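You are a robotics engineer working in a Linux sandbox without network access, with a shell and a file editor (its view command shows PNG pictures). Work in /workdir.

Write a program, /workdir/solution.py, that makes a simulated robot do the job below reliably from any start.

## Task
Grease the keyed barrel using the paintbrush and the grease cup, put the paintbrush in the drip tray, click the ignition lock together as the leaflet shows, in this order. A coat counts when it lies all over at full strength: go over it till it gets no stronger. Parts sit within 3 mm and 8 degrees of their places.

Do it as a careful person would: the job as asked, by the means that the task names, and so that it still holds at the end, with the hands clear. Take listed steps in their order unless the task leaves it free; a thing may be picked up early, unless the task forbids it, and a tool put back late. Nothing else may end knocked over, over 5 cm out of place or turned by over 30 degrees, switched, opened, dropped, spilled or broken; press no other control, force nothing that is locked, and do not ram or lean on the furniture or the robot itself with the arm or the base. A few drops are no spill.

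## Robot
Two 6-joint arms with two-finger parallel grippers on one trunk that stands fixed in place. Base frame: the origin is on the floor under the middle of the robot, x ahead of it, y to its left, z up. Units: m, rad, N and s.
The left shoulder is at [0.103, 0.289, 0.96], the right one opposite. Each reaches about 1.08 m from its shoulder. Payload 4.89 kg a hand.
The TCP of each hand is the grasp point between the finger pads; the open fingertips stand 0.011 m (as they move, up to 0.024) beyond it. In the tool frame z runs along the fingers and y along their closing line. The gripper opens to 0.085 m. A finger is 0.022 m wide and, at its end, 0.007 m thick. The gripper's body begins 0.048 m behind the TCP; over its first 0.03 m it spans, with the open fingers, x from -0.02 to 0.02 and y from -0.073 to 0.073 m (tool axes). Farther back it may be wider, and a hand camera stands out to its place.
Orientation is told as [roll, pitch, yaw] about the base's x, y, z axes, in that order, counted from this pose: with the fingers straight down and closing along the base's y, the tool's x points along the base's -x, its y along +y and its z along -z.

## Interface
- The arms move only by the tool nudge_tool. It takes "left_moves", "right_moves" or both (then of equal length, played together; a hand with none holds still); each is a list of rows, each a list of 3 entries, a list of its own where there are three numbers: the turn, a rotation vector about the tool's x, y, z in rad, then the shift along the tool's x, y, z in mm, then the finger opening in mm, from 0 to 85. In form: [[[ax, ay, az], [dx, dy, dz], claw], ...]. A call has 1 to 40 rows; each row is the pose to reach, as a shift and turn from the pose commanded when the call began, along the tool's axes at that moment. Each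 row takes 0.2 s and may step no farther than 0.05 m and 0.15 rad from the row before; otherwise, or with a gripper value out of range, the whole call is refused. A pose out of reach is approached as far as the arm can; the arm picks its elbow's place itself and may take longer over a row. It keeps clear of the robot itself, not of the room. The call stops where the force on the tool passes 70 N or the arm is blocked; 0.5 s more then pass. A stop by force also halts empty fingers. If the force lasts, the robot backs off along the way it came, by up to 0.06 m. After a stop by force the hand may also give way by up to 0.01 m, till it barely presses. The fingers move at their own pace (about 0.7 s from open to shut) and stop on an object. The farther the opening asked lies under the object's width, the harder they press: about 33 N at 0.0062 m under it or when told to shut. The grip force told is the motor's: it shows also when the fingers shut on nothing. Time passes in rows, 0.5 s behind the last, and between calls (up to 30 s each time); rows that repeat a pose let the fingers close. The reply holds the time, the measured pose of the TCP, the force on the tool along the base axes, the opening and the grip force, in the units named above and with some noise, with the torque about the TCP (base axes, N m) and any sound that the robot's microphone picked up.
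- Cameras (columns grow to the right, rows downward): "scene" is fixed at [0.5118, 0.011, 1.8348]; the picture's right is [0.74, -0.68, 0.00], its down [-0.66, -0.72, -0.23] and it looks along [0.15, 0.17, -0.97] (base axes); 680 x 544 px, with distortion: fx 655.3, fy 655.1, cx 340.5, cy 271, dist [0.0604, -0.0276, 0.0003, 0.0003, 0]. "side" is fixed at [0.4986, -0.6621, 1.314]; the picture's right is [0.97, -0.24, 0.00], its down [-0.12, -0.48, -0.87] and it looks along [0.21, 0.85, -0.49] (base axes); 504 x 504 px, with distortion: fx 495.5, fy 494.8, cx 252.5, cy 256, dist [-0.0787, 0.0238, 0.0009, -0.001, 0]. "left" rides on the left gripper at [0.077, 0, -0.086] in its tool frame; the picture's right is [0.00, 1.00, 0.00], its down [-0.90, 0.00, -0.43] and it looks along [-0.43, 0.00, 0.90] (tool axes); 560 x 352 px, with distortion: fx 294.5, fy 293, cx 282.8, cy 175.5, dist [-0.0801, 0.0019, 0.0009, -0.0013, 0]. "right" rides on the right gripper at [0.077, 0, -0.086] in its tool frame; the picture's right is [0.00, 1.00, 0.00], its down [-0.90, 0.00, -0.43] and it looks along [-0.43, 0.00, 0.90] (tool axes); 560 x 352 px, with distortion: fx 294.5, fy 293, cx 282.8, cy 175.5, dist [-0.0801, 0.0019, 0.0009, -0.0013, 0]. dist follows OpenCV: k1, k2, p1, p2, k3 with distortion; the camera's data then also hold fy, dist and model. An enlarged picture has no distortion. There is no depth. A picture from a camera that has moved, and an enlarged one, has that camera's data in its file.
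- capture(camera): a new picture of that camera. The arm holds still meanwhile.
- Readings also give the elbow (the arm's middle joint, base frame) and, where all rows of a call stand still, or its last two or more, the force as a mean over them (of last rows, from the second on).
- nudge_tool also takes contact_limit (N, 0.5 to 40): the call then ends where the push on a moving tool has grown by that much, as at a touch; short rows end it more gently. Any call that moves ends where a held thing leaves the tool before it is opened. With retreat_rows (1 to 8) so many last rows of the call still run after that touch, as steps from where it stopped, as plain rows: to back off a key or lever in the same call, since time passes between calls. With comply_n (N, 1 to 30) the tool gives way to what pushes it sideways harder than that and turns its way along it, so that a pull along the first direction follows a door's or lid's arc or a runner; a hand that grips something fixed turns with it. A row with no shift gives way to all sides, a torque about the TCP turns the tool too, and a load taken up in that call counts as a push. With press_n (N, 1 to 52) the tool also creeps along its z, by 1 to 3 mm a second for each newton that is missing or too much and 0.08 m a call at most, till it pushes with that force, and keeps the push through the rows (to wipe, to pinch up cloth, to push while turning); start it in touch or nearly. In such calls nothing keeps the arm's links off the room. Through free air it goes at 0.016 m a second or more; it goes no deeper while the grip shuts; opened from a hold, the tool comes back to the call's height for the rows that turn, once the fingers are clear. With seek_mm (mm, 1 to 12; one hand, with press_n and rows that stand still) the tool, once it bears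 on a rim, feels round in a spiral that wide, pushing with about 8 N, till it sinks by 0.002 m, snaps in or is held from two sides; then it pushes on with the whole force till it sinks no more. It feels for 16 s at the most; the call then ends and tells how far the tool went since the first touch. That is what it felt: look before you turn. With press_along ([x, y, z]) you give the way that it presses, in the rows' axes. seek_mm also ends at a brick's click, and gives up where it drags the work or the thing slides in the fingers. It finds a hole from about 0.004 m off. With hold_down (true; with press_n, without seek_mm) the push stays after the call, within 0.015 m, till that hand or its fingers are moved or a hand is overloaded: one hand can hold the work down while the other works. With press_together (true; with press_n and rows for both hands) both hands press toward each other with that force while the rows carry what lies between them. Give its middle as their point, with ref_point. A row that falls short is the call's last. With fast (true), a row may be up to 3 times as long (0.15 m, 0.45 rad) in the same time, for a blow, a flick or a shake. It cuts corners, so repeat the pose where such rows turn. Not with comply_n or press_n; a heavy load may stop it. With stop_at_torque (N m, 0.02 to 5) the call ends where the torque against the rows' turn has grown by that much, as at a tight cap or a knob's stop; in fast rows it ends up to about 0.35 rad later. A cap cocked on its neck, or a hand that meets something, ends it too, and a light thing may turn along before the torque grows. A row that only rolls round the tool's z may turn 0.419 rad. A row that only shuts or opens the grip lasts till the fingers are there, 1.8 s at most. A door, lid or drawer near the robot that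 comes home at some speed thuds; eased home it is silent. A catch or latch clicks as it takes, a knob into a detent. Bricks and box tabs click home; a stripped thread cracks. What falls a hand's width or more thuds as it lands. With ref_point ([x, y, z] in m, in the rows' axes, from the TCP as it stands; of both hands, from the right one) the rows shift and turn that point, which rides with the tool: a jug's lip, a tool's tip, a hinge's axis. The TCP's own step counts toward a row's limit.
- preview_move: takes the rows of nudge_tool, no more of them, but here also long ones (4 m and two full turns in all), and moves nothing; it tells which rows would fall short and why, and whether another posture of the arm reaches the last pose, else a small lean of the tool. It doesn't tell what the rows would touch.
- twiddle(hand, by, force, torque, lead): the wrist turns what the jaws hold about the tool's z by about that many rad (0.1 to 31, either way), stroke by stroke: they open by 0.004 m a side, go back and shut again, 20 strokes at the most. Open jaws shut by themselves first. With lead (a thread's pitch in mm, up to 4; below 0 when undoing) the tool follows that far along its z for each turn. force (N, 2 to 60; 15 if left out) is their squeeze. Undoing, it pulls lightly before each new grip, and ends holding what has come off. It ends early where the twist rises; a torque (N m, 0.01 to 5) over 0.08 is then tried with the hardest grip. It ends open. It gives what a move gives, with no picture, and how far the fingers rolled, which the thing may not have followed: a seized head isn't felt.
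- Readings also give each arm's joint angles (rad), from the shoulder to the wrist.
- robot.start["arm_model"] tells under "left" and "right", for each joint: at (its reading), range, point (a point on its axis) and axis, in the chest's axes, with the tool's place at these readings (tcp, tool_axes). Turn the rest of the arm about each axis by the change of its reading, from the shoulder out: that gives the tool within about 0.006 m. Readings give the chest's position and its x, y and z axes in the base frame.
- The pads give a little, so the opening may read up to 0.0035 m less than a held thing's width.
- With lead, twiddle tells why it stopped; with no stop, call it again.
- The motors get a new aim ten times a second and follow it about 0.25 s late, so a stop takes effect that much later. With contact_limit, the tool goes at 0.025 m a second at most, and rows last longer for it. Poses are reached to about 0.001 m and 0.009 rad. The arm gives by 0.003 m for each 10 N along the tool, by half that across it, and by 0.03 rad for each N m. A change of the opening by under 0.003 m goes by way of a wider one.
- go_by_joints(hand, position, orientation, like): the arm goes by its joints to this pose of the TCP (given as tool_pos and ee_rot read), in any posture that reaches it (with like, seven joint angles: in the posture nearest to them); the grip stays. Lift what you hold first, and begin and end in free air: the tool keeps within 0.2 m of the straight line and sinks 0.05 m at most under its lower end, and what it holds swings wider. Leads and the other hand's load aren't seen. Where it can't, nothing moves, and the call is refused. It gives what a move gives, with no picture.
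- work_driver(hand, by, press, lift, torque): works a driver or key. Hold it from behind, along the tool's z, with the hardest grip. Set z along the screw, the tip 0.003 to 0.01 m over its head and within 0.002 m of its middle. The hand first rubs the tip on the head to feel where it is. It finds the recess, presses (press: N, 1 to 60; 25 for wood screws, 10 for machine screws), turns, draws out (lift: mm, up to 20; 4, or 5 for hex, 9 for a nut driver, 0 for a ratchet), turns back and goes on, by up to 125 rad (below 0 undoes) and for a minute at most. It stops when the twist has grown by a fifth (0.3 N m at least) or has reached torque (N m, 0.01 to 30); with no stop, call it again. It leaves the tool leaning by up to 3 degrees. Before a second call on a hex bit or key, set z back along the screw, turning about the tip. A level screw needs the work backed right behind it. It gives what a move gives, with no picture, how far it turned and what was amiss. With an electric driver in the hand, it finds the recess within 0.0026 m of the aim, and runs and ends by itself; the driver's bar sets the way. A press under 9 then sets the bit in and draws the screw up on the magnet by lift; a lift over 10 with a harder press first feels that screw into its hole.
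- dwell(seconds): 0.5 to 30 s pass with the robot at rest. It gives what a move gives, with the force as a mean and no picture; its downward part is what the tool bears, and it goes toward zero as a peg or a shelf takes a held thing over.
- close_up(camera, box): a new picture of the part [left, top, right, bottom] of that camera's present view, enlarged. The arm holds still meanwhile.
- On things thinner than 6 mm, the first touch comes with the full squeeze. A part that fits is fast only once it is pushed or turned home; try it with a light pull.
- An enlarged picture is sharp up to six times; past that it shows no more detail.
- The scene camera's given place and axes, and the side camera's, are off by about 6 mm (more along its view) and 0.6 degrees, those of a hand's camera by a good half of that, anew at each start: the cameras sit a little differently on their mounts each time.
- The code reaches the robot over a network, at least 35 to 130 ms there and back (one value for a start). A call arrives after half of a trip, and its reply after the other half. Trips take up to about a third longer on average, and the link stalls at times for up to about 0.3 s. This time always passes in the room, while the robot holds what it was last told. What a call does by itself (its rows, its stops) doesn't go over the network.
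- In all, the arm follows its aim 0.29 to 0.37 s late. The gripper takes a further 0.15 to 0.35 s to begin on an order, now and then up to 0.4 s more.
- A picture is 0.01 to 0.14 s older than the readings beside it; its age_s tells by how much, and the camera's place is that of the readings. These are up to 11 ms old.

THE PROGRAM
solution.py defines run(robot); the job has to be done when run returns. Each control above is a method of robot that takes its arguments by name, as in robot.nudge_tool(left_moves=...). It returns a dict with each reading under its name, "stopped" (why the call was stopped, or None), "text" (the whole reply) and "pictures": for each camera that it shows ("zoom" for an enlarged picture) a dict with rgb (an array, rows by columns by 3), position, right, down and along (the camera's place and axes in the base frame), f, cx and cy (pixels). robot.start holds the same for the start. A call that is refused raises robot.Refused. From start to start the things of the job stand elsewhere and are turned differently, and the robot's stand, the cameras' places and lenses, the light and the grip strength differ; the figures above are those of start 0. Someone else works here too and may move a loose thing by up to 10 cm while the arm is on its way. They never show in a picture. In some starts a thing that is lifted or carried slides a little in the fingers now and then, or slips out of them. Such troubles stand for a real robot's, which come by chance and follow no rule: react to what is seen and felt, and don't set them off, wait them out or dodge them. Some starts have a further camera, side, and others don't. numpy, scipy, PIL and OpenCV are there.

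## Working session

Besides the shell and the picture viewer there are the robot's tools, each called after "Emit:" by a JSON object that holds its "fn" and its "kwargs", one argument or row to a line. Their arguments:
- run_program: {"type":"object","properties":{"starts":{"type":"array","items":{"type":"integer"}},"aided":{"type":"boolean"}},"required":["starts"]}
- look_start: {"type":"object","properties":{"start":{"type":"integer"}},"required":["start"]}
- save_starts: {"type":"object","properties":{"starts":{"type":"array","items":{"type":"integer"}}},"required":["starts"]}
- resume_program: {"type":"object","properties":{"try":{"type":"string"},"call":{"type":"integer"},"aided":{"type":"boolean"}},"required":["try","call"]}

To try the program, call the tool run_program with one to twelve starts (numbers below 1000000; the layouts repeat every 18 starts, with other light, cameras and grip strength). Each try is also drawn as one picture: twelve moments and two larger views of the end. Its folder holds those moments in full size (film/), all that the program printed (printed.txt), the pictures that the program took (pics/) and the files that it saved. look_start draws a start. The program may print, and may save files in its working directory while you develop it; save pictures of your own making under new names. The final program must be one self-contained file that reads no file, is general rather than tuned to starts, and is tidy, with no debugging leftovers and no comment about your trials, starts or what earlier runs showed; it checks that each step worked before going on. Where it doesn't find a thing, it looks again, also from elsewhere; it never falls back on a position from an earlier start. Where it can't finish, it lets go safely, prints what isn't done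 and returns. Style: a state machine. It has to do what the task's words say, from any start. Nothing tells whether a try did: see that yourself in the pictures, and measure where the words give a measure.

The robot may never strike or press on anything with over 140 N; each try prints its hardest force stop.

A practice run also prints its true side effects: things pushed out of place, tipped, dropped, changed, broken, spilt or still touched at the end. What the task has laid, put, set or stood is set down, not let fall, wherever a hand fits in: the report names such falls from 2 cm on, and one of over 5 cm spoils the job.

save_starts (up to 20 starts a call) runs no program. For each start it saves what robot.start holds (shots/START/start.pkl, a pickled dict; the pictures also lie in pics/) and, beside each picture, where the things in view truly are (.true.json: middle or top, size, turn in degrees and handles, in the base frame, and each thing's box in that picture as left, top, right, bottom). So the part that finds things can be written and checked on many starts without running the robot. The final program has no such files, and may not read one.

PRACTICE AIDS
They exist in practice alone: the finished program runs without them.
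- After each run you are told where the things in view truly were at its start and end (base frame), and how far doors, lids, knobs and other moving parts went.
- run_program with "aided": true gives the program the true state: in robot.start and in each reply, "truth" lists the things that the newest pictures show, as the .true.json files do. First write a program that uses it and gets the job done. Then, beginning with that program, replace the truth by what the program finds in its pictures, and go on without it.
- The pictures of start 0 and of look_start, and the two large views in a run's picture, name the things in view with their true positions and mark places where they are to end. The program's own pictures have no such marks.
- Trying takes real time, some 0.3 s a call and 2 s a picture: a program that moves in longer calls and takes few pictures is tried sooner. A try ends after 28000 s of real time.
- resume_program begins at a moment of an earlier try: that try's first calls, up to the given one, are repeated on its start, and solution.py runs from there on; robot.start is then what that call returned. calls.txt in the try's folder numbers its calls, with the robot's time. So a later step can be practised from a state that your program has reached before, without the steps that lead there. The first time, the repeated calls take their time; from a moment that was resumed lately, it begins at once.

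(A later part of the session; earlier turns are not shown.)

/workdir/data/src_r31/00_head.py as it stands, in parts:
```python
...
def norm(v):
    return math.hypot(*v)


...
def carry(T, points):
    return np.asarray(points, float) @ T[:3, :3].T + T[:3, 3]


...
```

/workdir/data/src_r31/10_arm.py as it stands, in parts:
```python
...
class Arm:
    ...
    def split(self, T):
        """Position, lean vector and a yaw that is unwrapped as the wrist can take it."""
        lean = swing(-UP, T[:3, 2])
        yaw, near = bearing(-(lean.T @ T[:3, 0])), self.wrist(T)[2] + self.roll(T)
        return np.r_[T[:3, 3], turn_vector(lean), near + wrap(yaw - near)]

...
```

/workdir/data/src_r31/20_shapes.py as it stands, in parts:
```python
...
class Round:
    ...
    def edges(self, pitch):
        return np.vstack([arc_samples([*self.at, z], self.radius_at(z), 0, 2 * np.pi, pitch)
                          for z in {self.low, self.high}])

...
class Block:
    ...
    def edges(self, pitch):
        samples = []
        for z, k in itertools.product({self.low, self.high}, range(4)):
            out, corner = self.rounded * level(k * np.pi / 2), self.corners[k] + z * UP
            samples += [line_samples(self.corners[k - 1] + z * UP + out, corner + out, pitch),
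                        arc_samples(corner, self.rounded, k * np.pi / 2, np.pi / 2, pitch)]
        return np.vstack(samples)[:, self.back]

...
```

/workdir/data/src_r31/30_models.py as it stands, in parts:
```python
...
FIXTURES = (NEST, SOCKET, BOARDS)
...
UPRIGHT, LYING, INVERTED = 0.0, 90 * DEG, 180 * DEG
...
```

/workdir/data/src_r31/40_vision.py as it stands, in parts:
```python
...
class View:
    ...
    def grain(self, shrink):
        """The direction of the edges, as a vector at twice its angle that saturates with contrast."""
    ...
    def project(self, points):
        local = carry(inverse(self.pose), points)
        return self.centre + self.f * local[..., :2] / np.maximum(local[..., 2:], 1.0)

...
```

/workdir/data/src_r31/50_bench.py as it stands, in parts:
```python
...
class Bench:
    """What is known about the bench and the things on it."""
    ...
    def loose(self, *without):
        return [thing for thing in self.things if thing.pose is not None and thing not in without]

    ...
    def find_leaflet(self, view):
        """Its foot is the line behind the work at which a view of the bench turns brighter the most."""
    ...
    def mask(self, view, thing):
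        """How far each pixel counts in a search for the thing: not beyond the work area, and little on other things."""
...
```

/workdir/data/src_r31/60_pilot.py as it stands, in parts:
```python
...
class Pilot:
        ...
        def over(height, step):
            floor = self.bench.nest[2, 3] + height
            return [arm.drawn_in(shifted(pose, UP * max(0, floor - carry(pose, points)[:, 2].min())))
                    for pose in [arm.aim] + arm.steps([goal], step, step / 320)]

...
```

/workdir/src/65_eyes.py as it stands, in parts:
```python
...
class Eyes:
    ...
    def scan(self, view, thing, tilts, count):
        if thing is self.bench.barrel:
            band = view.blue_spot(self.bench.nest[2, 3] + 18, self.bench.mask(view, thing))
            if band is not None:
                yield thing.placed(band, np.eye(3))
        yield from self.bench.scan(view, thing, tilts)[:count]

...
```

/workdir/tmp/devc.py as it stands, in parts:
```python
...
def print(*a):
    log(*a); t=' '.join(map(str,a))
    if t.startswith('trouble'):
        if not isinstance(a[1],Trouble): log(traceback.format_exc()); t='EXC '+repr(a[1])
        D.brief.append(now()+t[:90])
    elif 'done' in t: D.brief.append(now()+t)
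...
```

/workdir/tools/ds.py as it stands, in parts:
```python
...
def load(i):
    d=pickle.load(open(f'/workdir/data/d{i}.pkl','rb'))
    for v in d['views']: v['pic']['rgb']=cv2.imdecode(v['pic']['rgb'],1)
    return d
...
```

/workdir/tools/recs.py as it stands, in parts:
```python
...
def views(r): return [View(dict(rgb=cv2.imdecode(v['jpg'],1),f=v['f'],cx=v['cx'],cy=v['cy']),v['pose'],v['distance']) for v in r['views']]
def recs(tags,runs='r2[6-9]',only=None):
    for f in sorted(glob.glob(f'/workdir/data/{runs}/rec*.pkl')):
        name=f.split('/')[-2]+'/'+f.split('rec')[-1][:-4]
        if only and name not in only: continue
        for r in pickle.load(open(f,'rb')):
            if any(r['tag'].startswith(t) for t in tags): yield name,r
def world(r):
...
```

```bash
cd /workdir; for f in data/r31/log*.txt; do echo == $f; grep -B3 "slipped out" $f | grep -v "^--" | cut -c1-170; done | head -150
```

```text
== data/r31/log54.txt
 203.7 #81     204 s  GREASE
 203.7 #81     spot [-124.9  115.1   62. ]
 209.9 #82       ~ ['stopped in row 20 (left hand): the held thing left the tool; the commanded pose is now the measured one']
 209.9 #82   trouble: the keyed barrel slipped out of the left hand
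== data/r31/log56.txt
== data/r31/log57.txt
 284.5 #105    grip keyed barrel left c0.0 w6.4 a0 z40 lean0 goal [-34.6 130.1   8. ] t0 y-180
 293.2 #107    refine keyed barrel [117.3 165.7   0.1] t0 y154 s0.62 d[ 0.2 -0.2  0. ][ 0.1  0.  -0.7] 
 299.9 #111    gripped w=6.3 f=36
 301.3 #112  trouble: the keyed barrel slipped out of the left hand
 463.4 #186    463 s  GREASE
 463.4 #186    spot [-34.6 130.1  70. ]
 467.4 #187      ~ ['stopped in row 14 (left hand): the held thing left the tool; the commanded pose is now the measured one']
 467.4 #187  trouble: the keyed barrel slipped out of the left hand
 622.8 #256     press 1 {'rows': 40} [-39.4 124.9  69.2] t90 y-44 F[-1.4 -1.4 -0.6]
 625.6 #257     press 1 {'rows': 10, 'hold_down': True} [-39.5 124.8  69.3] t90 y-44 F[-0.8 -0.4 -0.8]
 643.9 #261      ~ ['stopped in row 13 (left hand): the held thing left the tool; the commanded pose is now the measured one']
 643.9 #261  trouble: the keyed barrel slipped out of the left hand
 789.1 #326     press 1 {'rows': 40} [-39.8 125.1  70.6] t90 y-44 F[-1.2 -1.6 -0.5]
 791.9 #327     press 1 {'rows': 10, 'hold_down': True} [-39.9 125.2  70.6] t90 y-44 F[-1.1 -1.7  0.1]
 795.3 #328      ~ ['stopped in row 15 (left hand): the held thing left the tool; the commanded pose is now the measured one']
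 795.3 #328  trouble: the keyed barrel slipped out of the left hand
 889.3 #364    refine keyed barrel [-45.1 158.5  19.2] t94 y-92 s0.57 d[-1.5 -0.2 -0. ][ 0.  -0.2 -0.2] 
 896.1 #368    gripped w=14.5 f=38
 900.5 #370      ~ ['stopped in row 10 (left hand): the held thing left the tool; the commanded pose is now the measured one']
 900.5 #370  trouble: the keyed barrel slipped out of the left hand
1186.3 #481     press 1 {'rows': 40} [-38.7 125.6  70.2] t90 y-44 F[-1.1 -1.3 -0.2]
1189.1 #482     press 1 {'rows': 10, 'hold_down': True} [-38.7 125.6  70.2] t90 y-44 F[-0.9  0.  -0.5]
1194.1 #483      ~ ['stopped in row 23 (left hand): the held thing left the tool; the commanded pose is now the measured one']
1194.1 #483  trouble: the keyed barrel slipped out of the left hand
1407.2 #573     press 1 {'rows': 40} [-38.3 126.6  70. ] t90 y-44 F[-1.3 -0.9  0.5]
1409.9 #574     press 1 {'rows': 10, 'hold_down': True} [-38.4 126.4  70. ] t90 y-44 F[-1.3 -0.3 -0.9]
1417.2 #575      ~ ['stopped in row 34 (left hand): the held thing left the tool; the commanded pose is now the measured one']
1417.2 #575  trouble: the keyed barrel slipped out of the left hand
1623.9 #666     press 1 {'rows': 40} [-39.2 125.8  70.2] t90 y-44 F[-1.5 -0.8  1.1]
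1626.7 #667     press 1 {'rows': 10, 'hold_down': True} [-39.2 125.8  70.2] t90 y-44 F[-0.6 -0.3 -0.7]
1645.3 #671      ~ ['stopped in row 14 (left hand): the held thing left the tool; the commanded pose is now the measured one']
1645.3 #671  trouble: the keyed barrel slipped out of the left hand
1854.1 #756    weigh keyed barrel [-35.2 130.6  52.8] t0 y-48 s0.57 v2 tool d[-0.1 -0.1  0. ][ 0.1 -0.5 -0. ] 
1854.1 #757    strength -1 [[68, 55, 44, 45, 51, 64], [61, 49, 42, 40, 44, 54]]
1862.7 #759      ~ ['stopped in row 25 (left hand): the held thing left the tool; the commanded pose is now the measured one']
1862.7 #759  trouble: the keyed barrel slipped out of the left hand
2088.7 #853     press 1 {'rows': 40} [-39.5 126.2  70. ] t90 y-43 F[-0.5 -0.4 -0.3]
2091.5 #854     press 1 {'rows': 10, 'hold_down': True} [-39.5 126.2  70. ] t90 y-43 F[-0.8 -1.8  0.2]
2098.5 #855      ~ ['stopped in row 33 (left hand): the held thing left the tool; the commanded pose is now the measured one']
2098.5 #855  trouble: the keyed barrel slipped out of the left hand
== data/r31/log59.txt
 192.7 #70     refine keyed barrel [-38.9  14.5  28.5] t96 y81 s0.61 d[-0.2  0.7  0. ][-0.  -0.1 -0.1] 
 199.1 #74     gripped w=13.5 f=30
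 203.0 #76       ~ ['stopped in row 9 (left hand): the held thing left the tool; the commanded pose is now the measured one']
 203.0 #76   trouble: the keyed barrel slipped out of the left hand
 516.3 #202    516 s  GREASE
 516.3 #202    spot [ 24.9 205.   70. ]
 522.1 #203      ~ ['stopped in row 16 (left hand): the held thing left the tool; the commanded pose is now the measured one']
 522.1 #203  trouble: the keyed barrel slipped out of the left hand
== data/r31/log62.txt
== data/r31/log63.txt
 463.0 #170     press 1 {'rows': 40} [-39.9 110.6  70.3] t90 y-52 F[-0.8 -0.5  0.1]
 465.6 #171     press 1 {'rows': 10, 'hold_down': True} [-39.9 110.9  70.3] t90 y-52 F[-0.6 -0.5 -0.4]
 485.6 #176      ~ ['stopped in row 11 (left hand): the held thing left the tool; the commanded pose is now the measured one']
 485.6 #176  trouble: the keyed barrel slipped out of the left hand
== data/r31/log64.txt
 270.8 #98      press 1 {'rows': 40} [-41.  138.5  70.5] t90 y-46 F[-0.7  0.  -0.7]
 273.6 #99      press 1 {'rows': 10, 'hold_down': True} [-40.5 138.9  70.4] t90 y-46 F[-1.4 -1.3  0.6]
 277.7 #100      ~ ['stopped in row 18 (left hand): the held thing left the tool; the commanded pose is now the measured one']
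 277.7 #100  trouble: the keyed barrel slipped out of the left hand
 611.3 #232     press 1 {'rows': 40} [-38.7 141.   70.2] t90 y-46 F[-0.2 -0.9 -1.1]
 614.1 #233     press 1 {'rows': 10, 'hold_down': True} [-38.7 140.9  70.2] t90 y-46 F[-1.   0.4 -0.3]
 618.1 #234      ~ ['stopped in row 18 (left hand): the held thing left the tool; the commanded pose is now the measured one']
 618.1 #234  trouble: the keyed barrel slipped out of the left hand
== data/r31/log65.txt
== data/r31/log66.txt
 308.5 #124    weigh keyed barrel [-34.1 145.3  52.8] t0 y-42 s0.55 v2 tool d[ 0.4 -0.1 -0.5][ 0.  -0.4  0. ] 
 308.5 #125    strength -1 [[69, 57, 46, 46, 52, 64], [63, 52, 44, 43, 46, 56]]
 316.1 #127      ~ ['stopped in row 22 (left hand): the held thing left the tool; the commanded pose is now the measured one']
 316.1 #127  trouble: the keyed barrel slipped out of the left hand
 396.2 #169    396 s  GREASE
 396.2 #169    spot [-34.2 145.2  69.9]
 406.9 #172      ~ ['stopped in row 12 (left hand): the held thing left the tool; the commanded pose is now the measured one']
 406.9 #172  trouble: the keyed barrel slipped out of the left hand
 711.3 #309    711 s  GREASE
 711.3 #309    spot [-34.2 145.2  69.9]
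 726.5 #312      ~ ['stopped in row 21 (left hand): the held thing left the tool; the commanded pose is now the measured one']
 726.5 #312  trouble: the keyed barrel slipped out of the left hand
 805.6 #352    806 s  GREASE
 805.6 #352    spot [-34.2 145.2  69.9]
 808.8 #353      ~ ['stopped in row 10 (left hand): the held thing left the tool; the commanded pose is now the measured one']
 808.8 #353  trouble: the keyed barrel slipped out of the left hand
== data/r31/log68.txt
 278.1 #111     press 1 {'rows': 40} [-40.2 289.1  61.7] t90 y-35 F[-0.4 -1.4 -0.1]
 280.8 #112     press 1 {'rows': 10, 'hold_down': True} [-40.2 289.1  61.8] t90 y-35 F[-0.9 -0.9 -0.5]
 292.8 #114      ~ ['stopped in row 14 (left hand): the held thing left the tool; the commanded pose is now the measured one']
 292.8 #114  trouble: the keyed barrel slipped out of the left hand
 350.8 #140    refine keyed barrel [-26.4 261.5   5.3] t81 y-79 s0.47 d[ 0.5 -0.6  0. ][-0.   0.1  0.2] 
 358.6 #146    gripped w=6.2 f=32
 366.2 #148      ~ ['stopped in row 27 (left hand): the held thing left the tool; the commanded pose is now the measured one']
 366.2 #148  trouble: the keyed barrel slipped out of the left hand
 401.7 #163    refine keyed barrel [-13.1 309.6  10.5] t94 y-138 s0.60 d[-1.4  2.2 -0. ][ 0.1  0.1 -0.1] 
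 407.8 #167    gripped w=13.0 f=33
 412.9 #169      ~ ['stopped in row 13 (left hand): the held thing left the tool; the commanded pose is now the measured one']
 412.9 #169  trouble: the keyed barrel slipped out of the left hand
 527.4 #223    527 s  GREASE
 527.4 #223    spot [-35.6 294.9  61.8]
 533.6 #224      ~ ['stopped in row 21 (left hand): the held thing left the tool; the commanded pose is now the measured one']
 533.6 #224  trouble: the keyed barrel slipped out of the left hand
 675.2 #285     press 1 {'rows': 40} [-40.8 287.6  60.8] t90 y-35 F[-0.1 -0.1  0.6]
 677.8 #286     press 1 {'rows': 10, 'hold_down': True} [-40.8 287.6  60.8] t90 y-35 F[-0.2 -0.4 -0.1]
 683.9 #287      ~ ['stopped in row 28 (left hand): the held thing left the tool; the commanded pose is now the measured one']
 683.9 #287  trouble: the keyed barrel slipped out of the left hand
 950.6 #405     press 1 {'rows': 40} [-41.  286.7  61.8] t90 y-35 F[-0.6 -1.5 -1. ]
 953.3 #406     press 1 {'rows': 10, 'hold_down': True} [-41.1 286.9  61.8] t90 y-35 F[ 0.2 -0.8 -0.1]
 957.8 #407      ~ ['stopped in row 20 (left hand): the held thing left the tool; the commanded pose is now the measured one']
 957.8 #407  trouble: the keyed barrel slipped out of the left hand
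1356.5 #568     press 1 {'rows': 40} [-42.  285.7  61.3] t90 y-35 F[-0.5 -1.6 -0.3]
1359.2 #569     press 1 {'rows': 10, 'hold_down': True} [-42.  285.7  61.3] t90 y-35 F[-1.4 -1.4 -1.5]
1380.0 #573      ~ ['stopped in row 28 (left hand): the held thing left the tool; the commanded pose is now the measured one']
1380.0 #573  trouble: the keyed barrel slipped out of the left hand
== data/r31/log69.txt
== data/r31/log70.txt
```

```bash
cd /workdir; grep -n "cap\|scores" data/r31/log63.txt | head -60 | cut -c1-200; for r in 27 28 29; do echo r$r $(grep -c "slipped out" data/r$r/log*.txt | sed 's/.*log//; s/.txt//' | tr '\n' ' '); done
```

```text
12: 151.8 #58     inspect face cap [209.6 242.8  18.7] t100 y-2 s0.45 raw0.45 guess[210.8 231.6   5.4] 
13: 163.4 #62     inspect face cap [75.3 30.1 18.9] t113 y90 s0.00 raw0.52 guess[88.  34.1 17.9] 
14: 174.7 #66     inspect face cap [  64.5 -213.8   13.4] t70 y-90 s0.52 raw0.52 guess[  88.1 -215.9   17.4] 
15: 187.3 #70     inspect face cap [207.  161.8  10.6] t33 y-147 s0.18 raw0.18 guess[192.  147.1  15.6] 
16: 208.1 #77     inspect face cap [38.3  6.1 24.4] t93 y-90 s0.46 raw0.46 guess[46.5  5.4 24.8] 
17: 222.4 #83     inspect face cap [ 132.4 -142.5   15.1] t108 y93 s0.68 raw0.69 guess[ 120.9 -140.2   26.5] 
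71: 533.5 #197    scores [0.64, 0.72, 0.61, 0.48, 0.47, 0.69, 0.52, 0.16]
101: 655.7 #257    scores [0.64, 0.61, 0.62, 0.48, 0.47, 0.68, 0.52, 0.23, 0.39]
114: 712.7 #285    scores [0.64, 0.6, 0.62, 0.48, 0.69, 0.52, 0.23, 0.39]
138: 828.5 #344    scores [0.64, 0.6, 0.62, 0.69, 0.52, 0.23, 0.39]
152: 887.0 #375    scores [0.64, 0.6, 0.62, 0.53, 0.23, 0.4]
166: 940.6 #405    scores [0.64, 0.6, 0.62, 0.23, 0.4]
168: 940.6 #405    grip face cap right c5.8 w30.2 a105 z3 lean3 goal [-124.6  145.4   15.1] t90 y90
169: 970.2 #407    refine face cap [ 131.8 -148.3   15.1] t108 y92 s0.63 d[-0.6 -5.8 -0. ][ 0.  -0.  -0.8] 
173: 983.0 #416  trouble: the right hand did not get hold of the face cap
178:1006.2 #431    inspect face cap [106.3  32.8  22.5] t96 y-80 s0.51 raw0.51 guess[100.1  30.8   7.9] 
179:1017.6 #435    inspect face cap [211.5 249.9  14.9] t97 y6 s0.39 raw0.39 guess[210.9 231.6   5.4] 
180:1029.4 #439    inspect face cap [  84.6 -217.1   20.3] t96 y-89 s0.55 raw0.55 guess[  84.2 -223.6   17.5] 
181:1040.9 #443    inspect face cap [  92.5 -202.1   13.6] t78 y87 s0.50 raw0.50 guess[ 109.2 -218.     8.5] 
182:1052.8 #447    inspect face cap [ 132.7 -145.3   16.2] t108 y-87 s0.69 raw0.69 guess[ 126.6 -148.6   13.4] 
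183:1052.8 #447    scores [0.64, 0.61, 0.61, 0.4]
185:1052.8 #447    grip face cap right c5.8 w30.2 a105 z3 lean3 goal [-124.6  145.4   15.1] t90 y-90
186:1068.5 #449    refine face cap [ 131.3 -150.9   16.2] t108 y-87 s0.61 d[-1.4 -5.6 -0. ][ 0.  -0.1 -0. ] 
188:1080.4 #458  trouble: the right hand did not get hold of the face cap
193:1109.2 #474    inspect face cap [104.7  29.6  17.9] t107 y-93 s0.55 raw0.55 guess[99.7 35.1  7.9] 
194:1120.6 #478    inspect face cap [215.9 243.1  19. ] t102 y-6 s0.42 raw0.42 guess[210.7 231.6   5.4] 
195:1132.2 #482    inspect face cap [  88.5 -244.6   28.9] t93 y178 s0.00 raw0.42 guess[  84.  -219.7   17.5] 
196:1143.8 #486    inspect face cap [  97.6 -199.1   13.8] t91 y80 s0.43 raw0.43 guess[  88.4 -207.7   17.5] 
197:1155.6 #490    inspect face cap [ 130.4 -149.2   20.1] t105 y-90 s0.64 raw0.64 guess[ 126.1 -151.2   14.5] 
198:1155.6 #490    scores [0.64, 0.6, 0.59, 0.4]
200:1155.6 #490    grip face cap right c4.6 w30.2 a75 z8 lean30 goal [-124.6  145.4    5.7] t22 y-138
201:1166.8 #492    refine face cap [ 128.  -155.4   20.1] t105 y-90 s0.17 d[-2.4 -6.2 -0. ][ 0.  -0.  -0.3] 
202:1166.8 #492  trouble: the face cap is no longer where it was
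207:1195.8 #508    inspect face cap [105.2  38.3  24.5] t98 y-81 s0.49 raw0.49 guess[99.7 35.1  7.9] 
208:1207.0 #512    inspect face cap [209.7 242.8  18.3] t100 y-2 s0.45 raw0.45 guess[210.9 231.6   5.4] 
209:1218.8 #516    inspect face cap [  84.3 -213.4   20.4] t96 y-89 s0.53 raw0.53 guess[  84.1 -219.8   17.5] 
210:1230.1 #520    inspect face cap [ 103.4 -196.7   13.5] t105 y89 s0.53 raw0.59 guess[  88.6 -207.8   17.5] 
211:1241.5 #524    inspect face cap [ 102.  -166.1   29.5] t100 y-104 s0.44 raw0.52 guess[ 125.1 -149.1   18.6] 
212:1255.0 #528    inspect face cap [ 93.4 -40.6  11.8] t59 y-80 s0.00 raw0.55 guess[ 76.5 -22.5  27.7] 
213:1255.0 #528    scores [0.64, 0.61, 0.59, 0.39]
225:1287.3 #544    grip face cap right c4.6 w30.2 a85 z9 lean20 goal [-124.6  145.4    5.7] t22 y-136
226:1295.4 #546    refine face cap [  94.3 -190.    13.4] t105 y89 s0.16 d[-9.1  6.6 -0. ][-0.  -0.   0.1] 
227:1295.4 #546  trouble: the face cap is no longer where it was
232:1323.1 #562    inspect face cap [210.4 249.5  16.3] t97 y7 s0.41 raw0.41 guess[210.8 231.6   5.4] 
233:1334.5 #566    inspect face cap [  63.3 -204.8   23.2] t72 y86 s0.53 raw0.53 guess[  85.1 -219.8   17.5] 
234:1345.5 #570    inspect face cap [76.5 29.6 19.8] t112 y90 s0.00 raw0.51 guess[89.7 36.7 17.9] 
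235:1355.8 #574    inspect face cap [  85.  -209.    17.7] t94 y-90 s0.49 raw0.49 guess[  98.  -196.5   12. ] 
236:1368.3 #578    inspect face cap [208.4 160.7   8.5] t33 y-147 s0.17 raw0.17 guess[192.1 146.9  15.6] 
237:1384.3 #584    inspect face cap [73.6 38.1 35.2] t113 y-86 s0.46 raw0.54 guess[65.8 36.4 27.5] 
238:1384.3 #584    scores [0.64, 0.71, 0.61, 0.4]
251:1432.0 #611    scores [0.64, 0.57, 0.57, 0.25, 0.39]
253:1432.0 #611    grip face cap right c3.2 w30.2 a65 z7 lean7 goal [-124.6  145.4    5.6] t22 y135
254:1446.0 #613    refine face cap [  70.9 -198.7   23.2] t72 y86 s0.66 d[7.6 6.1 0. ][ 0.   0.1 -0.5] 
255:1446.0 #613  trouble: the face cap has moved
260:1455.5 #624    scores [0.64, 0.56, 0.57, 0.44, 0.39]
262:1455.5 #624    grip face cap right c3.2 w30.2 a65 z7 lean7 goal [-124.6  145.4    5.6] t22 y135
263:1468.2 #626    refine face cap [  71.9 -193.    23.2] t72 y89 s0.71 d[1.  5.7 0. ][-0.   0.1  2.8] 
265:1479.0 #634  trouble: the right hand did not get hold of the face cap
270:1501.1 #649    inspect face cap [  99.1 -200.4   29. ] t104 y-90 s0.54 raw0.54 guess[  95.4 -211.8    7.5] 
271:1512.6 #653    inspect face cap [209.8 242.7  22. ] t106 y-3 s0.36 raw0.43 guess[210.8 231.6   5.4] 
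r27 0:4 1:1 11:2 13:3 15:0 16:1 3:3 5:0
r28 20:0 23:6 24:8 25:0 26:0 27:0 28:0 29:0 30:0 31:0 32:3 35:0
r29 36:0 37:0 38:0 39:0 40:0 42:2 43:0 45:0 46:1 47:0 51:0 52:6
```

```bash
cd /workdir; for f in data/r31/log*.txt; do echo == $f $(grep -c inspect $f); grep "scores" $f | head -2 | cut -c1-120; done; grep -h "strength" data/r31/log{56,62,65,69,70}.txt | cut -c1-120
```

```text
== data/r31/log54.txt 11
 255.8 #103    scores [0.59, 0.69, 0.59, 0.44, 0.69, 0.68, 0.56, 0.64]
 572.5 #235    scores [0.59, 0.57, 0.61, 0.44, 0.69, 0.66, 0.55, 0.63, 0.35]
== data/r31/log56.txt 10
 499.3 #190    scores [0.62, 0.58, 0.6, 0.39, 0.67, 0.65, 0.44, 0.22, 0.32]
 560.6 #219    scores [0.62, 0.58, 0.61, 0.66, 0.66, 0.44, 0.22, 0.32]
== data/r31/log57.txt 62
 360.9 #138    scores [0.62, 0.71, 0.56, 0.49, 0.29, 0.7, 0.39, 0.06]
 548.6 #222    scores [0.62, 0.71, 0.57, 0.49, 0.28, 0.7, 0.39, 0.06]
== data/r31/log59.txt 16
 225.3 #91     scores [0.62, 0.73, 0.56, 0.44, 0.43, 0.73, 0.41, 0.64]
 562.8 #226    scores [0.62, 0.73, 0.57, 0.44, 0.43, 0.73, 0.4, 0.64]
== data/r31/log62.txt 10
 491.9 #204    scores [0.62, 0.59, 0.55, 0.48, 0.7, 0.49, 0.54, 0.62, 0.37]
 567.1 #244    scores [0.62, 0.59, 0.56, 0.71, 0.48, 0.55, 0.61, 0.38]
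== data/r31/log63.txt 86
 533.5 #197    scores [0.64, 0.72, 0.61, 0.48, 0.47, 0.69, 0.52, 0.16]
 655.7 #257    scores [0.64, 0.61, 0.62, 0.48, 0.47, 0.68, 0.52, 0.23, 0.39]
== data/r31/log64.txt 16
 322.1 #124    scores [0.62, 0.73, 0.58, 0.49, 0.58, 0.72, 0.39, 0.44]
 662.9 #257    scores [0.61, 0.73, 0.58, 0.49, 0.58, 0.72, 0.39, 0.44]
== data/r31/log65.txt 13
 632.0 #249    scores [0.64, 0.65, 0.59, 0.41, 0.68, 0.72, 0.66, 0.6, 0.28]
 692.9 #282    scores [0.64, 0.65, 0.6, 0.68, 0.72, 0.66, 0.6, 0.28]
== data/r31/log66.txt 15
 363.6 #150    scores [0.59, 0.77, 0.59, 0.54, 0.65, 0.71, 0.49, 0.62]
 451.5 #193    scores [0.59, 0.77, 0.59, 0.55, 0.65, 0.7, 0.49, 0.62]
== data/r31/log68.txt 25
 334.1 #138    scores [0.58, 0.76, 0.63, 0.57, 0.69, 0.54, 0.65, 0.74]
 385.1 #161    scores [0.58, 0.76, 0.63, 0.57, 0.69, 0.54, 0.65, 0.75]
== data/r31/log69.txt 10
 537.6 #241    scores [0.59, 0.55, 0.59, 0.44, 0.7, 0.65, 0.5, 0.65, 0.37]
 603.6 #283    scores [0.59, 0.55, 0.58, 0.69, 0.63, 0.49, 0.63, 0.38]
== data/r31/log70.txt 10
 536.3 #226    scores [0.6, 0.61, 0.51, 0.46, 0.73, 0.76, 0.55, 0.74, 0.4]
 597.8 #261    scores [0.6, 0.61, 0.51, 0.74, 0.76, 0.55, 0.74, 0.4]
 312.2 #112    strength -1 [[64, 54, 42, 44, 49, 62], [60, 50, 41, 41, 44, 55]]
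 321.8 #117    strength 1 [[68, 57, 44, 46, 50, 65], [58, 48, 41, 40, 42, 53]]
 434.4 #155    strength 1 [[68, 58, 44, 46, 50, 65], [58, 49, 42, 41, 42, 53]]
 444.0 #160    strength -1 [[65, 55, 45, 44, 50, 63], [60, 51, 42, 43, 45, 55]]
 308.2 #124    strength -1 [[65, 55, 44, 45, 48, 60], [62, 51, 41, 41, 44, 55]]
 317.8 #129    strength 1 [[71, 59, 46, 46, 51, 65], [62, 52, 44, 42, 44, 55]]
 428.1 #167    strength 1 [[70, 57, 45, 46, 51, 64], [63, 53, 44, 43, 45, 56]]
 437.7 #172    strength -1 [[67, 55, 44, 44, 49, 62], [64, 53, 42, 41, 44, 56]]
 449.8 #166    strength -1 [[62, 48, 39, 39, 47, 60], [52, 40, 35, 33, 37, 47]]
 459.4 #171    strength 1 [[63, 51, 40, 40, 45, 58], [55, 43, 35, 35, 39, 49]]
 566.6 #209    strength 1 [[63, 52, 40, 40, 45, 59], [55, 43, 35, 35, 39, 50]]
 576.0 #214    strength -1 [[63, 49, 40, 40, 48, 60], [53, 41, 36, 33, 38, 48]]
 344.6 #155    strength -1 [[66, 56, 45, 45, 49, 63], [61, 50, 41, 42, 45, 56]]
 353.9 #160    strength 1 [[66, 56, 42, 45, 48, 61], [61, 50, 42, 41, 45, 56]]
 463.8 #200    strength 1 [[63, 52, 41, 45, 47, 59], [59, 50, 40, 40, 42, 53]]
 473.1 #205    strength -1 [[61, 54, 41, 42, 48, 61], [61, 49, 41, 39, 45, 56]]
 346.2 #142    strength -1 [[68, 58, 45, 45, 49, 64], [61, 51, 43, 42, 44, 54]]
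 355.6 #147    strength 1 [[66, 56, 44, 45, 50, 62], [61, 49, 42, 40, 45, 55]]
 462.3 #186    strength 1 [[66, 55, 45, 44, 51, 63], [62, 50, 41, 41, 45, 56]]
 472.2 #191    strength -1 [[67, 57, 43, 44, 50, 64], [59, 49, 42, 41, 42, 53]]
```

```bash
cd /workdir; export OMP_NUM_THREADS=1; python3 - <<'EOF'
import cv2,glob,numpy as np
ims=[cv2.imread(sorted(glob.glob(f'runs/031_start{s}/*over.jpg'))[0]) for s in (63,57)]
print(ims[0].shape)
cv2.imwrite('tmp/o.jpg',np.hstack([i[:1110,:780] for i in ims]))
EOF
```

```text
(1110, 780, 3)
```

View /workdir/tmp/o.jpg

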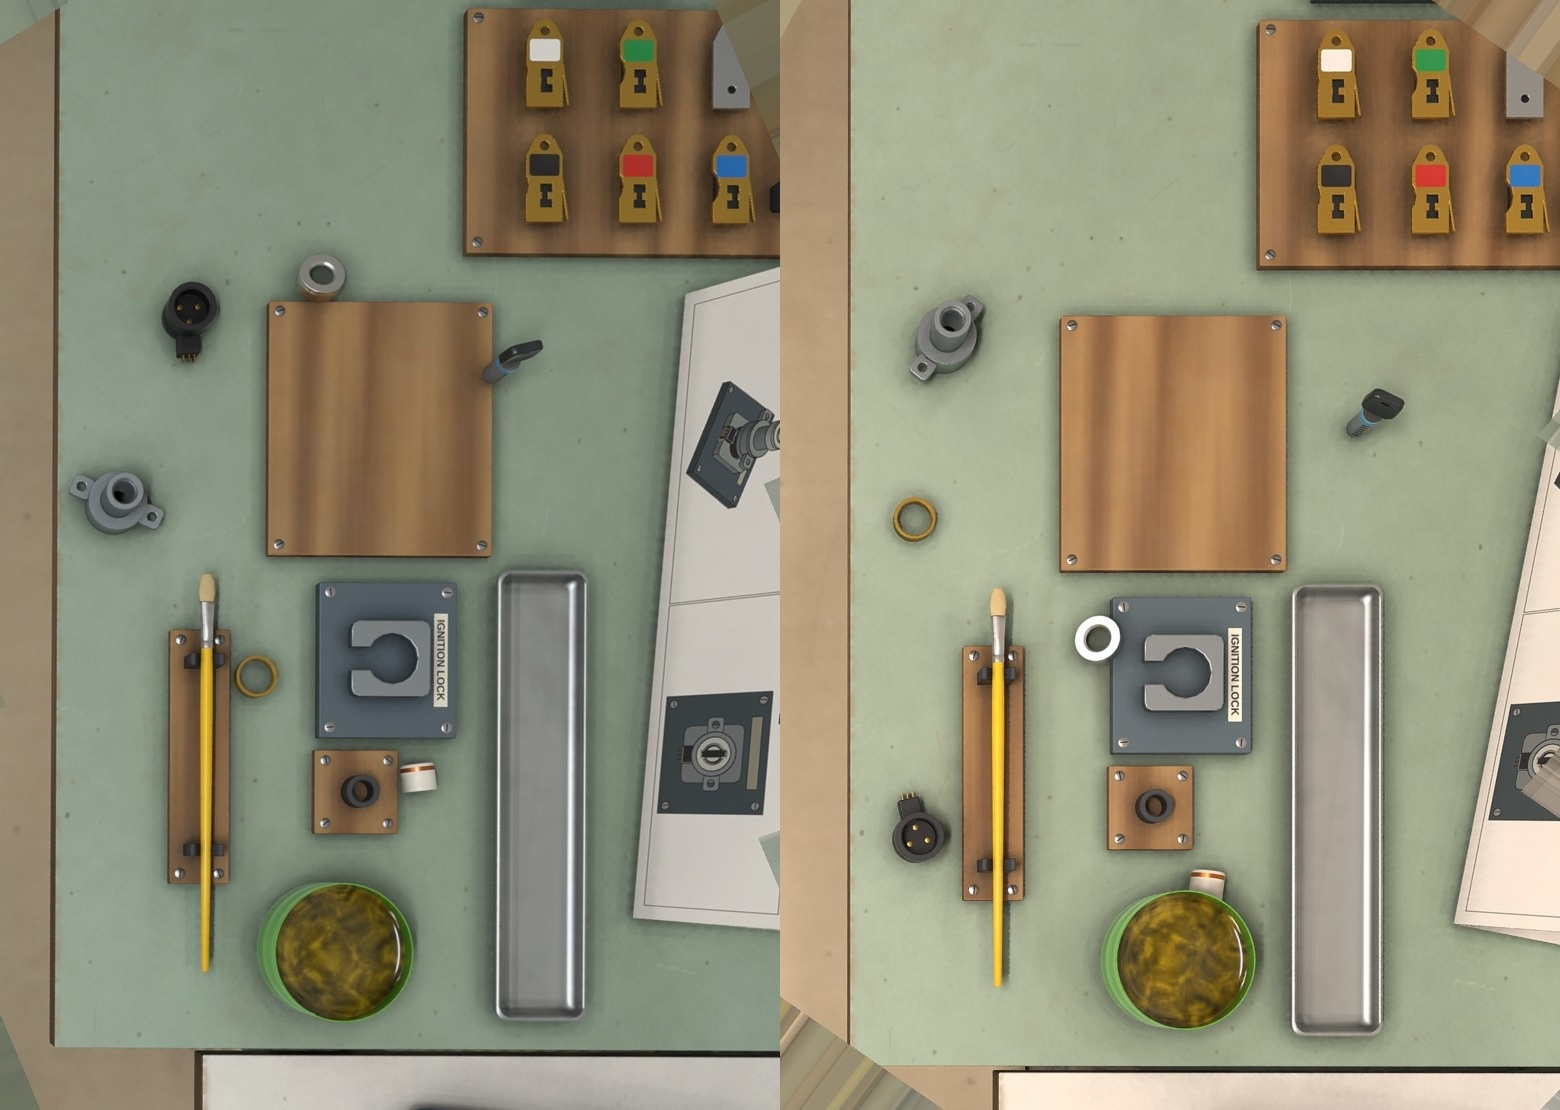

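```bash
cd /workdir; export OMP_NUM_THREADS=1; ls shots | tr '\n' ' '; ls shots/0 shots/0/pics 2>/dev/null | head -20; cat tmp/t67.py; python3 - <<'EOF'
import json,glob
f=glob.glob('/workdir/shots/9/**/*scene*.true.json',recursive=True); print(f); print(open(f[0]).read()[:900])
EOF
```

```text
0 1 10 11 12 13 14 15 16 17 2 3 4 5 6 7 8 9 shots/0:
pics
start.pkl

shots/0/pics:
000_left.json
000_left.png
000_left.true.json
000_right.json
000_right.png
000_right.true.json
000_scene.json
000_scene.png
000_scene.true.json
000_side.json
000_side.png
000_side.true.json
exec(open('/workdir/tools/recs.py').read())
out=[]
for name,n in (('r30/4',201),('r30/17',207),('r30/4',255),('r30/13',370)):
    r=[r for _,r in recs(['ins_'],runs='r30',only=[name]) if r['n']==n][0]
    row=[]
    for v in views(r):
        t0=time.time(); im=v.rgb.astype(np.uint8).copy(); px=v.f/v.distance
        for c in range(3):
            g=np.clip((v.tone[...,c]-3.2)*100,0,255).astype(np.uint8)
            L=cv2.createLineSegmentDetector().detect(g)[0][:,0]
            for l in L:
                if norm(l[:2]-l[2:])>30*px: cv2.line(im,tuple(l[:2].astype(int)),tuple(l[2:].astype(int)),(255,0,0),max(1,int(1.6*px)))
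        print(time.time()-t0,px); row.append(im)
    out.append(np.hstack([cv2.resize(i,(560,352)) for i in row]))
cv2.imwrite('tmp/o.jpg',np.vstack(out)[...,::-1])
['/workdir/shots/9/pics/000_scene.true.json']
{"time_s": 0.0, "things": [{"name": "paintbrush", "centre": [0.691, -0.094, 0.765], "size": [0.261, 0.011, 0.008], "yaw": 90.0, "tilt": 0, "foot_top_z": [0.761, 0.769], "box": [272, 315, 415, 403]}, {"name": "keyed barrel", "centre": [0.883, 0.173, 0.778], "size": [0.015, 0.024, 0.059], "yaw": -76.0, "tilt": 0, "foot_top_z": [0.748, 0.807], "box": [259, 166, 271, 187]}, {"name": "grease cup", "centre": [0.773, -0.21, 0.766], "size": [0.089, 0.089, 0.052], "yaw": -23.0, "tilt": 0, "foot_top_z": [0.74, 0.792], "box": [403, 321, 464, 381]}, {"name": "drip tray", "top": [0.918, -0.107, 0.744], "size": [0.288, 0.048], "yaw": -90.0}, {"name": "switch base", "centre": [0.681, 0.206, 0.752], "size": [0.032, 0.047, 0.024], "yaw": 3.0, "tilt": 0, "foot_top_z": [0.74, 0.764], "box": [169, 258, 198, 282]}, {"name": "contact rotor", "centre": [0.836, -0.095, 0.751], "size": [0.022, 0.022, 0.018], "ya
```

```bash
cd /workdir; export OMP_NUM_THREADS=1; cat > tmp/mkcases.py <<'EOF'
exec(open('/workdir/tools/recs.py').read())
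import json
cases=[]; ins=[]
for f in sorted(glob.glob('/workdir/data/r2[89]/rec*.pkl')+glob.glob('/workdir/data/r3*/rec*.pkl')):
    name=f.split('/')[-2]+'/'+f.split('rec')[-1][:-4]; s=int(name.split('/')[1])
    R=pickle.load(open(f,'rb')); over=None; first=None; done=set()
    lay={t['name']:t for t in json.load(open(f'/workdir/shots/{s%18}/pics/000_scene.true.json'))['things']}
    for r in R:
        if r['tag']=='over':
            over=r; first=first or r; done=set()
        elif r['tag'].startswith('ins_') and over is not None and 'known' in r:
            b,E,th=world(r)
            if th not in b.parts: continue
            tr=r['truth'].get(th.name) or (lay.get(th.name) if over is first else None)
            if tr is None: continue
            c=1000*np.array(tr['centre']); g=carry(r['guess'],th.shape.middle)
            ins.append(dict(name=name,r=r,thing=th.name,true=c,tilt=tr.get('tilt'),yaw=tr.get('yaw'),off=norm((g-c)[:2])))
            to=over['truth'].get(th.name) or (lay.get(th.name) if over is first else None)
            if th.name in done or to is None or norm(1000*np.array(to['centre'])-c)>4 or r['n']-over['n']>120: continue
            if over is not first and over['known'][th.name] is not None and norm(carry(over['known'][th.name],th.shape.middle)-c)<5: continue
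            done.add(th.name)
            cases.append(dict(name=name,n=over['n'],views=over['views'],first=first['views'],isfirst=over is first,nest=r['nest'],known=r['known'],thing=th.name,true=c,tilt=tr.get('tilt')))
pickle.dump(cases,open('/workdir/data/cases.pkl','wb')); pickle.dump(ins,open('/workdir/data/ins.pkl','wb'))
from collections import Counter
print(len(cases),Counter((c['thing'],c['isfirst']) for c in cases)); print(len(ins),Counter((c['thing'],c['off']<22) for c in ins))
EOF
time python3 tmp/mkcases.py
```

```text
430 Counter({('switch base', True): 48, ('contact rotor', True): 48, ('detent ring', True): 48, ('face cap', True): 48, ('keyed barrel', True): 48, ('ignition housing', True): 47, ('ignition housing', False): 34, ('detent ring', False): 34, ('face cap', False): 32, ('keyed barrel', False): 29, ('switch base', False): 7, ('contact rotor', False): 7})
789 Counter({('ignition housing', False): 129, ('keyed barrel', True): 115, ('detent ring', False): 90, ('ignition housing', True): 88, ('face cap', True): 79, ('face cap', False): 70, ('contact rotor', True): 68, ('detent ring', True): 66, ('switch base', True): 56, ('keyed barrel', False): 15, ('contact rotor', False): 13})
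real	0m2.923s
user	0m1.818s
sys	0m0.599s
```

```bash
cd /workdir; export OMP_NUM_THREADS=1; cat > tmp/t72.py <<'EOF'
exec(open('/workdir/tools/recs.py').read())
import copy
cv2.setNumThreads(1)
cases=pickle.load(open('/workdir/data/cases.pkl','rb'))
def bench(c):
    b=Bench(); b.nest=c['nest']
    for t in b.things: t.pose=c['known'][t.name]
    th=next(t for t in b.things if t.name==c['thing']); th.pose=None
    return b,th
def rank(b,th,v,c,tilts):
    found=b.scan(v,th,tilts); tried=[]
    for p in found:
        m=carry(p,th.shape.middle)
        if norm((m-c['true'])[:2])<17: return len(tried)
        if all(norm((m-o)[:2])>12 for o in tried): tried.append(m)
    return 9
if __name__=='__main__':
  part=int(sys.argv[1]); out=[]
  for c in cases[part::2]:
    if c['thing']=='keyed barrel': continue
    if c['isfirst'] and (c['tilt'] or 0)<5 and not c['name'].startswith('r31'): continue
    b,th=bench(c); v=views(c)[0]; b.find_leaflet(v); t0=time.time()
    t=c['tilt'] or 0
    tilts=th.usual if t<50 or (t<130 and LYING in th.usual) else th.rare
    k=rank(b,th,v,c,tilts)
    out.append((c['name'],c['n'],c['thing'],k))
    if k: print(c['name'],c['n'],c['thing'],'first' if c['isfirst'] else '',c['tilt'],(c['true']-c['nest'][:3,3]).round(),'rank',k,f'{time.time()-t0:.1f}s',flush=True)
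  print(len(out),sum(o[3]>0 for o in out))
EOF
time (python3 tmp/t72.py 0 > tmp/a0.txt & python3 tmp/t72.py 1 > tmp/a1.txt; wait); cat tmp/a0.txt tmp/a1.txt | sort
```

```text
107 36
99 36
r29/45 25 contact rotor first 90 [ 20. -79.  11.] rank 1 2.2s
r30/12 219 ignition housing  90 [ 83. 119.  21.] rank 9 10.8s
r30/12 282 ignition housing  90 [ 83. 119.  21.] rank 4 11.2s
r30/12 341 ignition housing  90 [ 83. 119.  21.] rank 4 10.9s
r30/12 408 ignition housing  90 [ 83. 119.  21.] rank 9 11.3s
r30/12 447 ignition housing  90 [ 83. 119.  21.] rank 9 11.2s
r30/12 483 ignition housing  90 [ 83. 119.  21.] rank 9 11.4s
r30/13 326 face cap  180 [-61.  -2.   4.] rank 1 2.4s
r30/13 362 face cap  90 [-58. 115.  21.] rank 2 2.3s
r30/13 395 face cap  90 [-58. 115.  21.] rank 2 2.5s
r30/13 441 face cap  90 [-58. 115.  21.] rank 2 2.3s
r30/13 460 face cap  90 [-58. 115.  21.] rank 2 2.3s
r30/13 505 face cap  90 [-58. 115.  21.] rank 2 2.3s
r30/13 569 face cap  90 [-58. 115.  21.] rank 2 2.4s
r30/13 603 face cap  90 [-58. 115.  21.] rank 2 2.3s
r30/13 633 face cap  90 [-58. 115.  21.] rank 2 2.4s
r30/13 667 face cap  90 [-58. 115.  21.] rank 2 2.3s
r30/13 694 face cap  90 [-58. 115.  21.] rank 2 2.4s
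r30/13 750 face cap  90 [-58. 115.  21.] rank 2 2.4s
r30/17 203 ignition housing  120 [60. -2. 21.] rank 1 11.3s
r30/17 261 ignition housing  120 [60. -2. 21.] rank 1 11.3s
r30/17 301 ignition housing  120 [60. -2. 21.] rank 1 11.5s
r30/17 355 ignition housing  120 [60. -2. 21.] rank 1 10.3s
r30/17 393 ignition housing  120 [60. -2. 21.] rank 1 10.2s
r30/17 429 ignition housing  120 [60. -2. 21.] rank 1 10.3s
r30/2 223 detent ring  180 [-154. 1516.    4.] rank 9 1.9s
r30/2 246 detent ring  180 [-154. 1516.    4.] rank 9 1.8s
r30/2 293 detent ring  180 [-154. 1516.    4.] rank 9 1.9s
r30/2 316 detent ring  180 [-154. 1516.    4.] rank 9 1.9s
r30/2 340 detent ring  180 [-154. 1516.    4.] rank 9 1.9s
r30/2 364 detent ring  180 [-154. 1516.    4.] rank 9 1.8s
r30/2 408 detent ring  180 [-154. 1516.    4.] rank 9 1.5s
r30/2 431 detent ring  180 [-154. 1516.    4.] rank 9 1.6s
r30/2 454 detent ring  180 [-154. 1516.    4.] rank 9 1.4s
r30/2 478 detent ring  180 [-154. 1516.    4.] rank 9 1.5s
r30/2 502 detent ring  180 [-154. 1516.    4.] rank 9 1.4s
r30/2 525 detent ring  180 [-154. 1516.    4.] rank 9 1.3s
r30/2 549 detent ring  180 [-154. 1516.    4.] rank 9 1.4s
r30/2 571 detent ring  180 [-154. 1516.    4.] rank 9 1.4s
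r30/2 595 detent ring  180 [-154. 1516.    4.] rank 9 1.3s
r30/2 617 detent ring  180 [-154. 1516.    4.] rank 9 1.4s
r30/2 641 detent ring  180 [-154. 1516.    4.] rank 9 1.4s
r30/4 192 ignition housing  117 [112.  38.  24.] rank 1 6.8s
r30/4 236 ignition housing  117 [112.  38.  24.] rank 1 6.8s
r30/4 274 ignition housing  117 [112.  38.  24.] rank 1 7.1s
r30/4 314 ignition housing  117 [112.  38.  24.] rank 1 6.8s
r30/4 372 ignition housing  117 [112.  38.  24.] rank 2 6.9s
r30/4 439 ignition housing  117 [112.  38.  24.] rank 2 6.9s
r30/6 133 contact rotor  44 [ 0.  1. 39.] rank 9 1.3s
r30/6 163 contact rotor  44 [ 0.  1. 39.] rank 9 1.3s
r30/6 202 contact rotor  42 [ 1.  1. 39.] rank 9 1.3s
r30/6 351 face cap  162 [-93. -10.  11.] rank 3 1.4s
r30/6 366 face cap  162 [-93. -10.  11.] rank 4 1.4s
r30/6 381 face cap  162 [-93. -10.  11.] rank 5 1.5s
r30/6 396 face cap  162 [-93. -10.  11.] rank 3 1.5s
r30/6 411 face cap  162 [-93. -10.  11.] rank 5 1.5s
r30/6 426 face cap  162 [-93. -10.  11.] rank 5 1.5s
r30/6 441 face cap  162 [-93. -10.  11.] rank 5 1.4s
r30/6 456 face cap  162 [-93. -10.  11.] rank 4 1.5s
r30/6 471 face cap  162 [-93. -10.  11.] rank 3 1.5s
r30/6 486 face cap  162 [-93. -10.  11.] rank 4 1.5s
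r30/6 501 face cap  162 [-93. -10.  11.] rank 5 1.5s
r30/6 516 face cap  162 [-93. -10.  11.] rank 5 1.5s
r30/6 531 face cap  162 [-93. -10.  11.] rank 4 1.5s
r30/6 546 face cap  162 [-93. -10.  11.] rank 5 1.5s
r30/6 561 face cap  162 [-93. -10.  11.] rank 5 1.4s
r30/6 576 face cap  162 [-93. -10.  11.] rank 4 1.5s
r30/6 591 face cap  162 [-93. -10.  11.] rank 5 1.5s
r30/9 25 face cap first 17 [-47. 254.   9.] rank 2 0.5s
r31/57 25 contact rotor first 90 [  16. -140.   11.] rank 1 1.3s
r31/57 25 face cap first 26 [-56.  23.  11.] rank 2 0.6s
r31/63 25 face cap first 17 [-47. 254.   9.] rank 9 0.5s
real	4m41.825s
user	8m51.488s
sys	0m6.473s
```

```bash
cd /workdir; export OMP_NUM_THREADS=1; cat > tmp/t73.py <<'EOF'
exec(open('/workdir/tmp/t72.py').read().split("if __name__")[0])
seen=set(); cs=[]
for c in cases:
    k=(c['name'],c['thing'],tuple((c['true']/10).round()))
    if k in seen or abs(c['true'][1])>1000: continue
    seen.add(k); cs.append(c)
cases=cs
def lines(v,length):
    m=np.ones(v.rgb.shape[:2],np.float32); px=v.f/v.distance
    for ch in np.moveaxis(v.tone,2,0):
        L=cv2.createLineSegmentDetector().detect(np.uint8(np.clip(100*(ch-3.2),0,255)))[0]
        for a,b in L.reshape(-1,2,2):
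            if norm(a-b)>length*px: cv2.line(m,np.int32(a.round()),np.int32(b.round()),0,max(3,int(1.6*px)))
    return m
if __name__=='__main__':
  ims=[]
  for name,thing in (('r31/63','face cap'),('r31/57','face cap'),('r30/4','ignition housing')):
    c=[c for c in cases if c['name']==name and c['thing']==thing][-1]
    b,th=bench(c); v=views(c)[0]; b.find_leaflet(v)
    m=lines(v,32)
    for sh,T in [(s,b.nest) for s in FIXTURES]+[(t.shape,t.pose) for t in b.loose()]:
        for u in v.project(v.edges(sh,T)[0]): cv2.circle(m,np.int32(u.round()),3,0,-1)
    g=np.linalg.norm(v.grain(1.0),axis=2)*m*(b.mask(v,th))
    s=cv2.GaussianBlur(g,(0,0),12)
    ims.append(np.dstack([g*255,g*255,np.maximum(g,s*4)*255]).clip(0,255))
  cv2.imwrite('tmp/o.jpg',cv2.resize(np.hstack(ims),None,fx=.8,fy=.8,interpolation=cv2.INTER_AREA))
EOF
python3 tmp/t73.py
```

```text
[ WARN:0@2.656] global loadsave.cpp:1063 imwrite_ Unsupported depth image for selected encoder is fallbacked to CV_8U.
```

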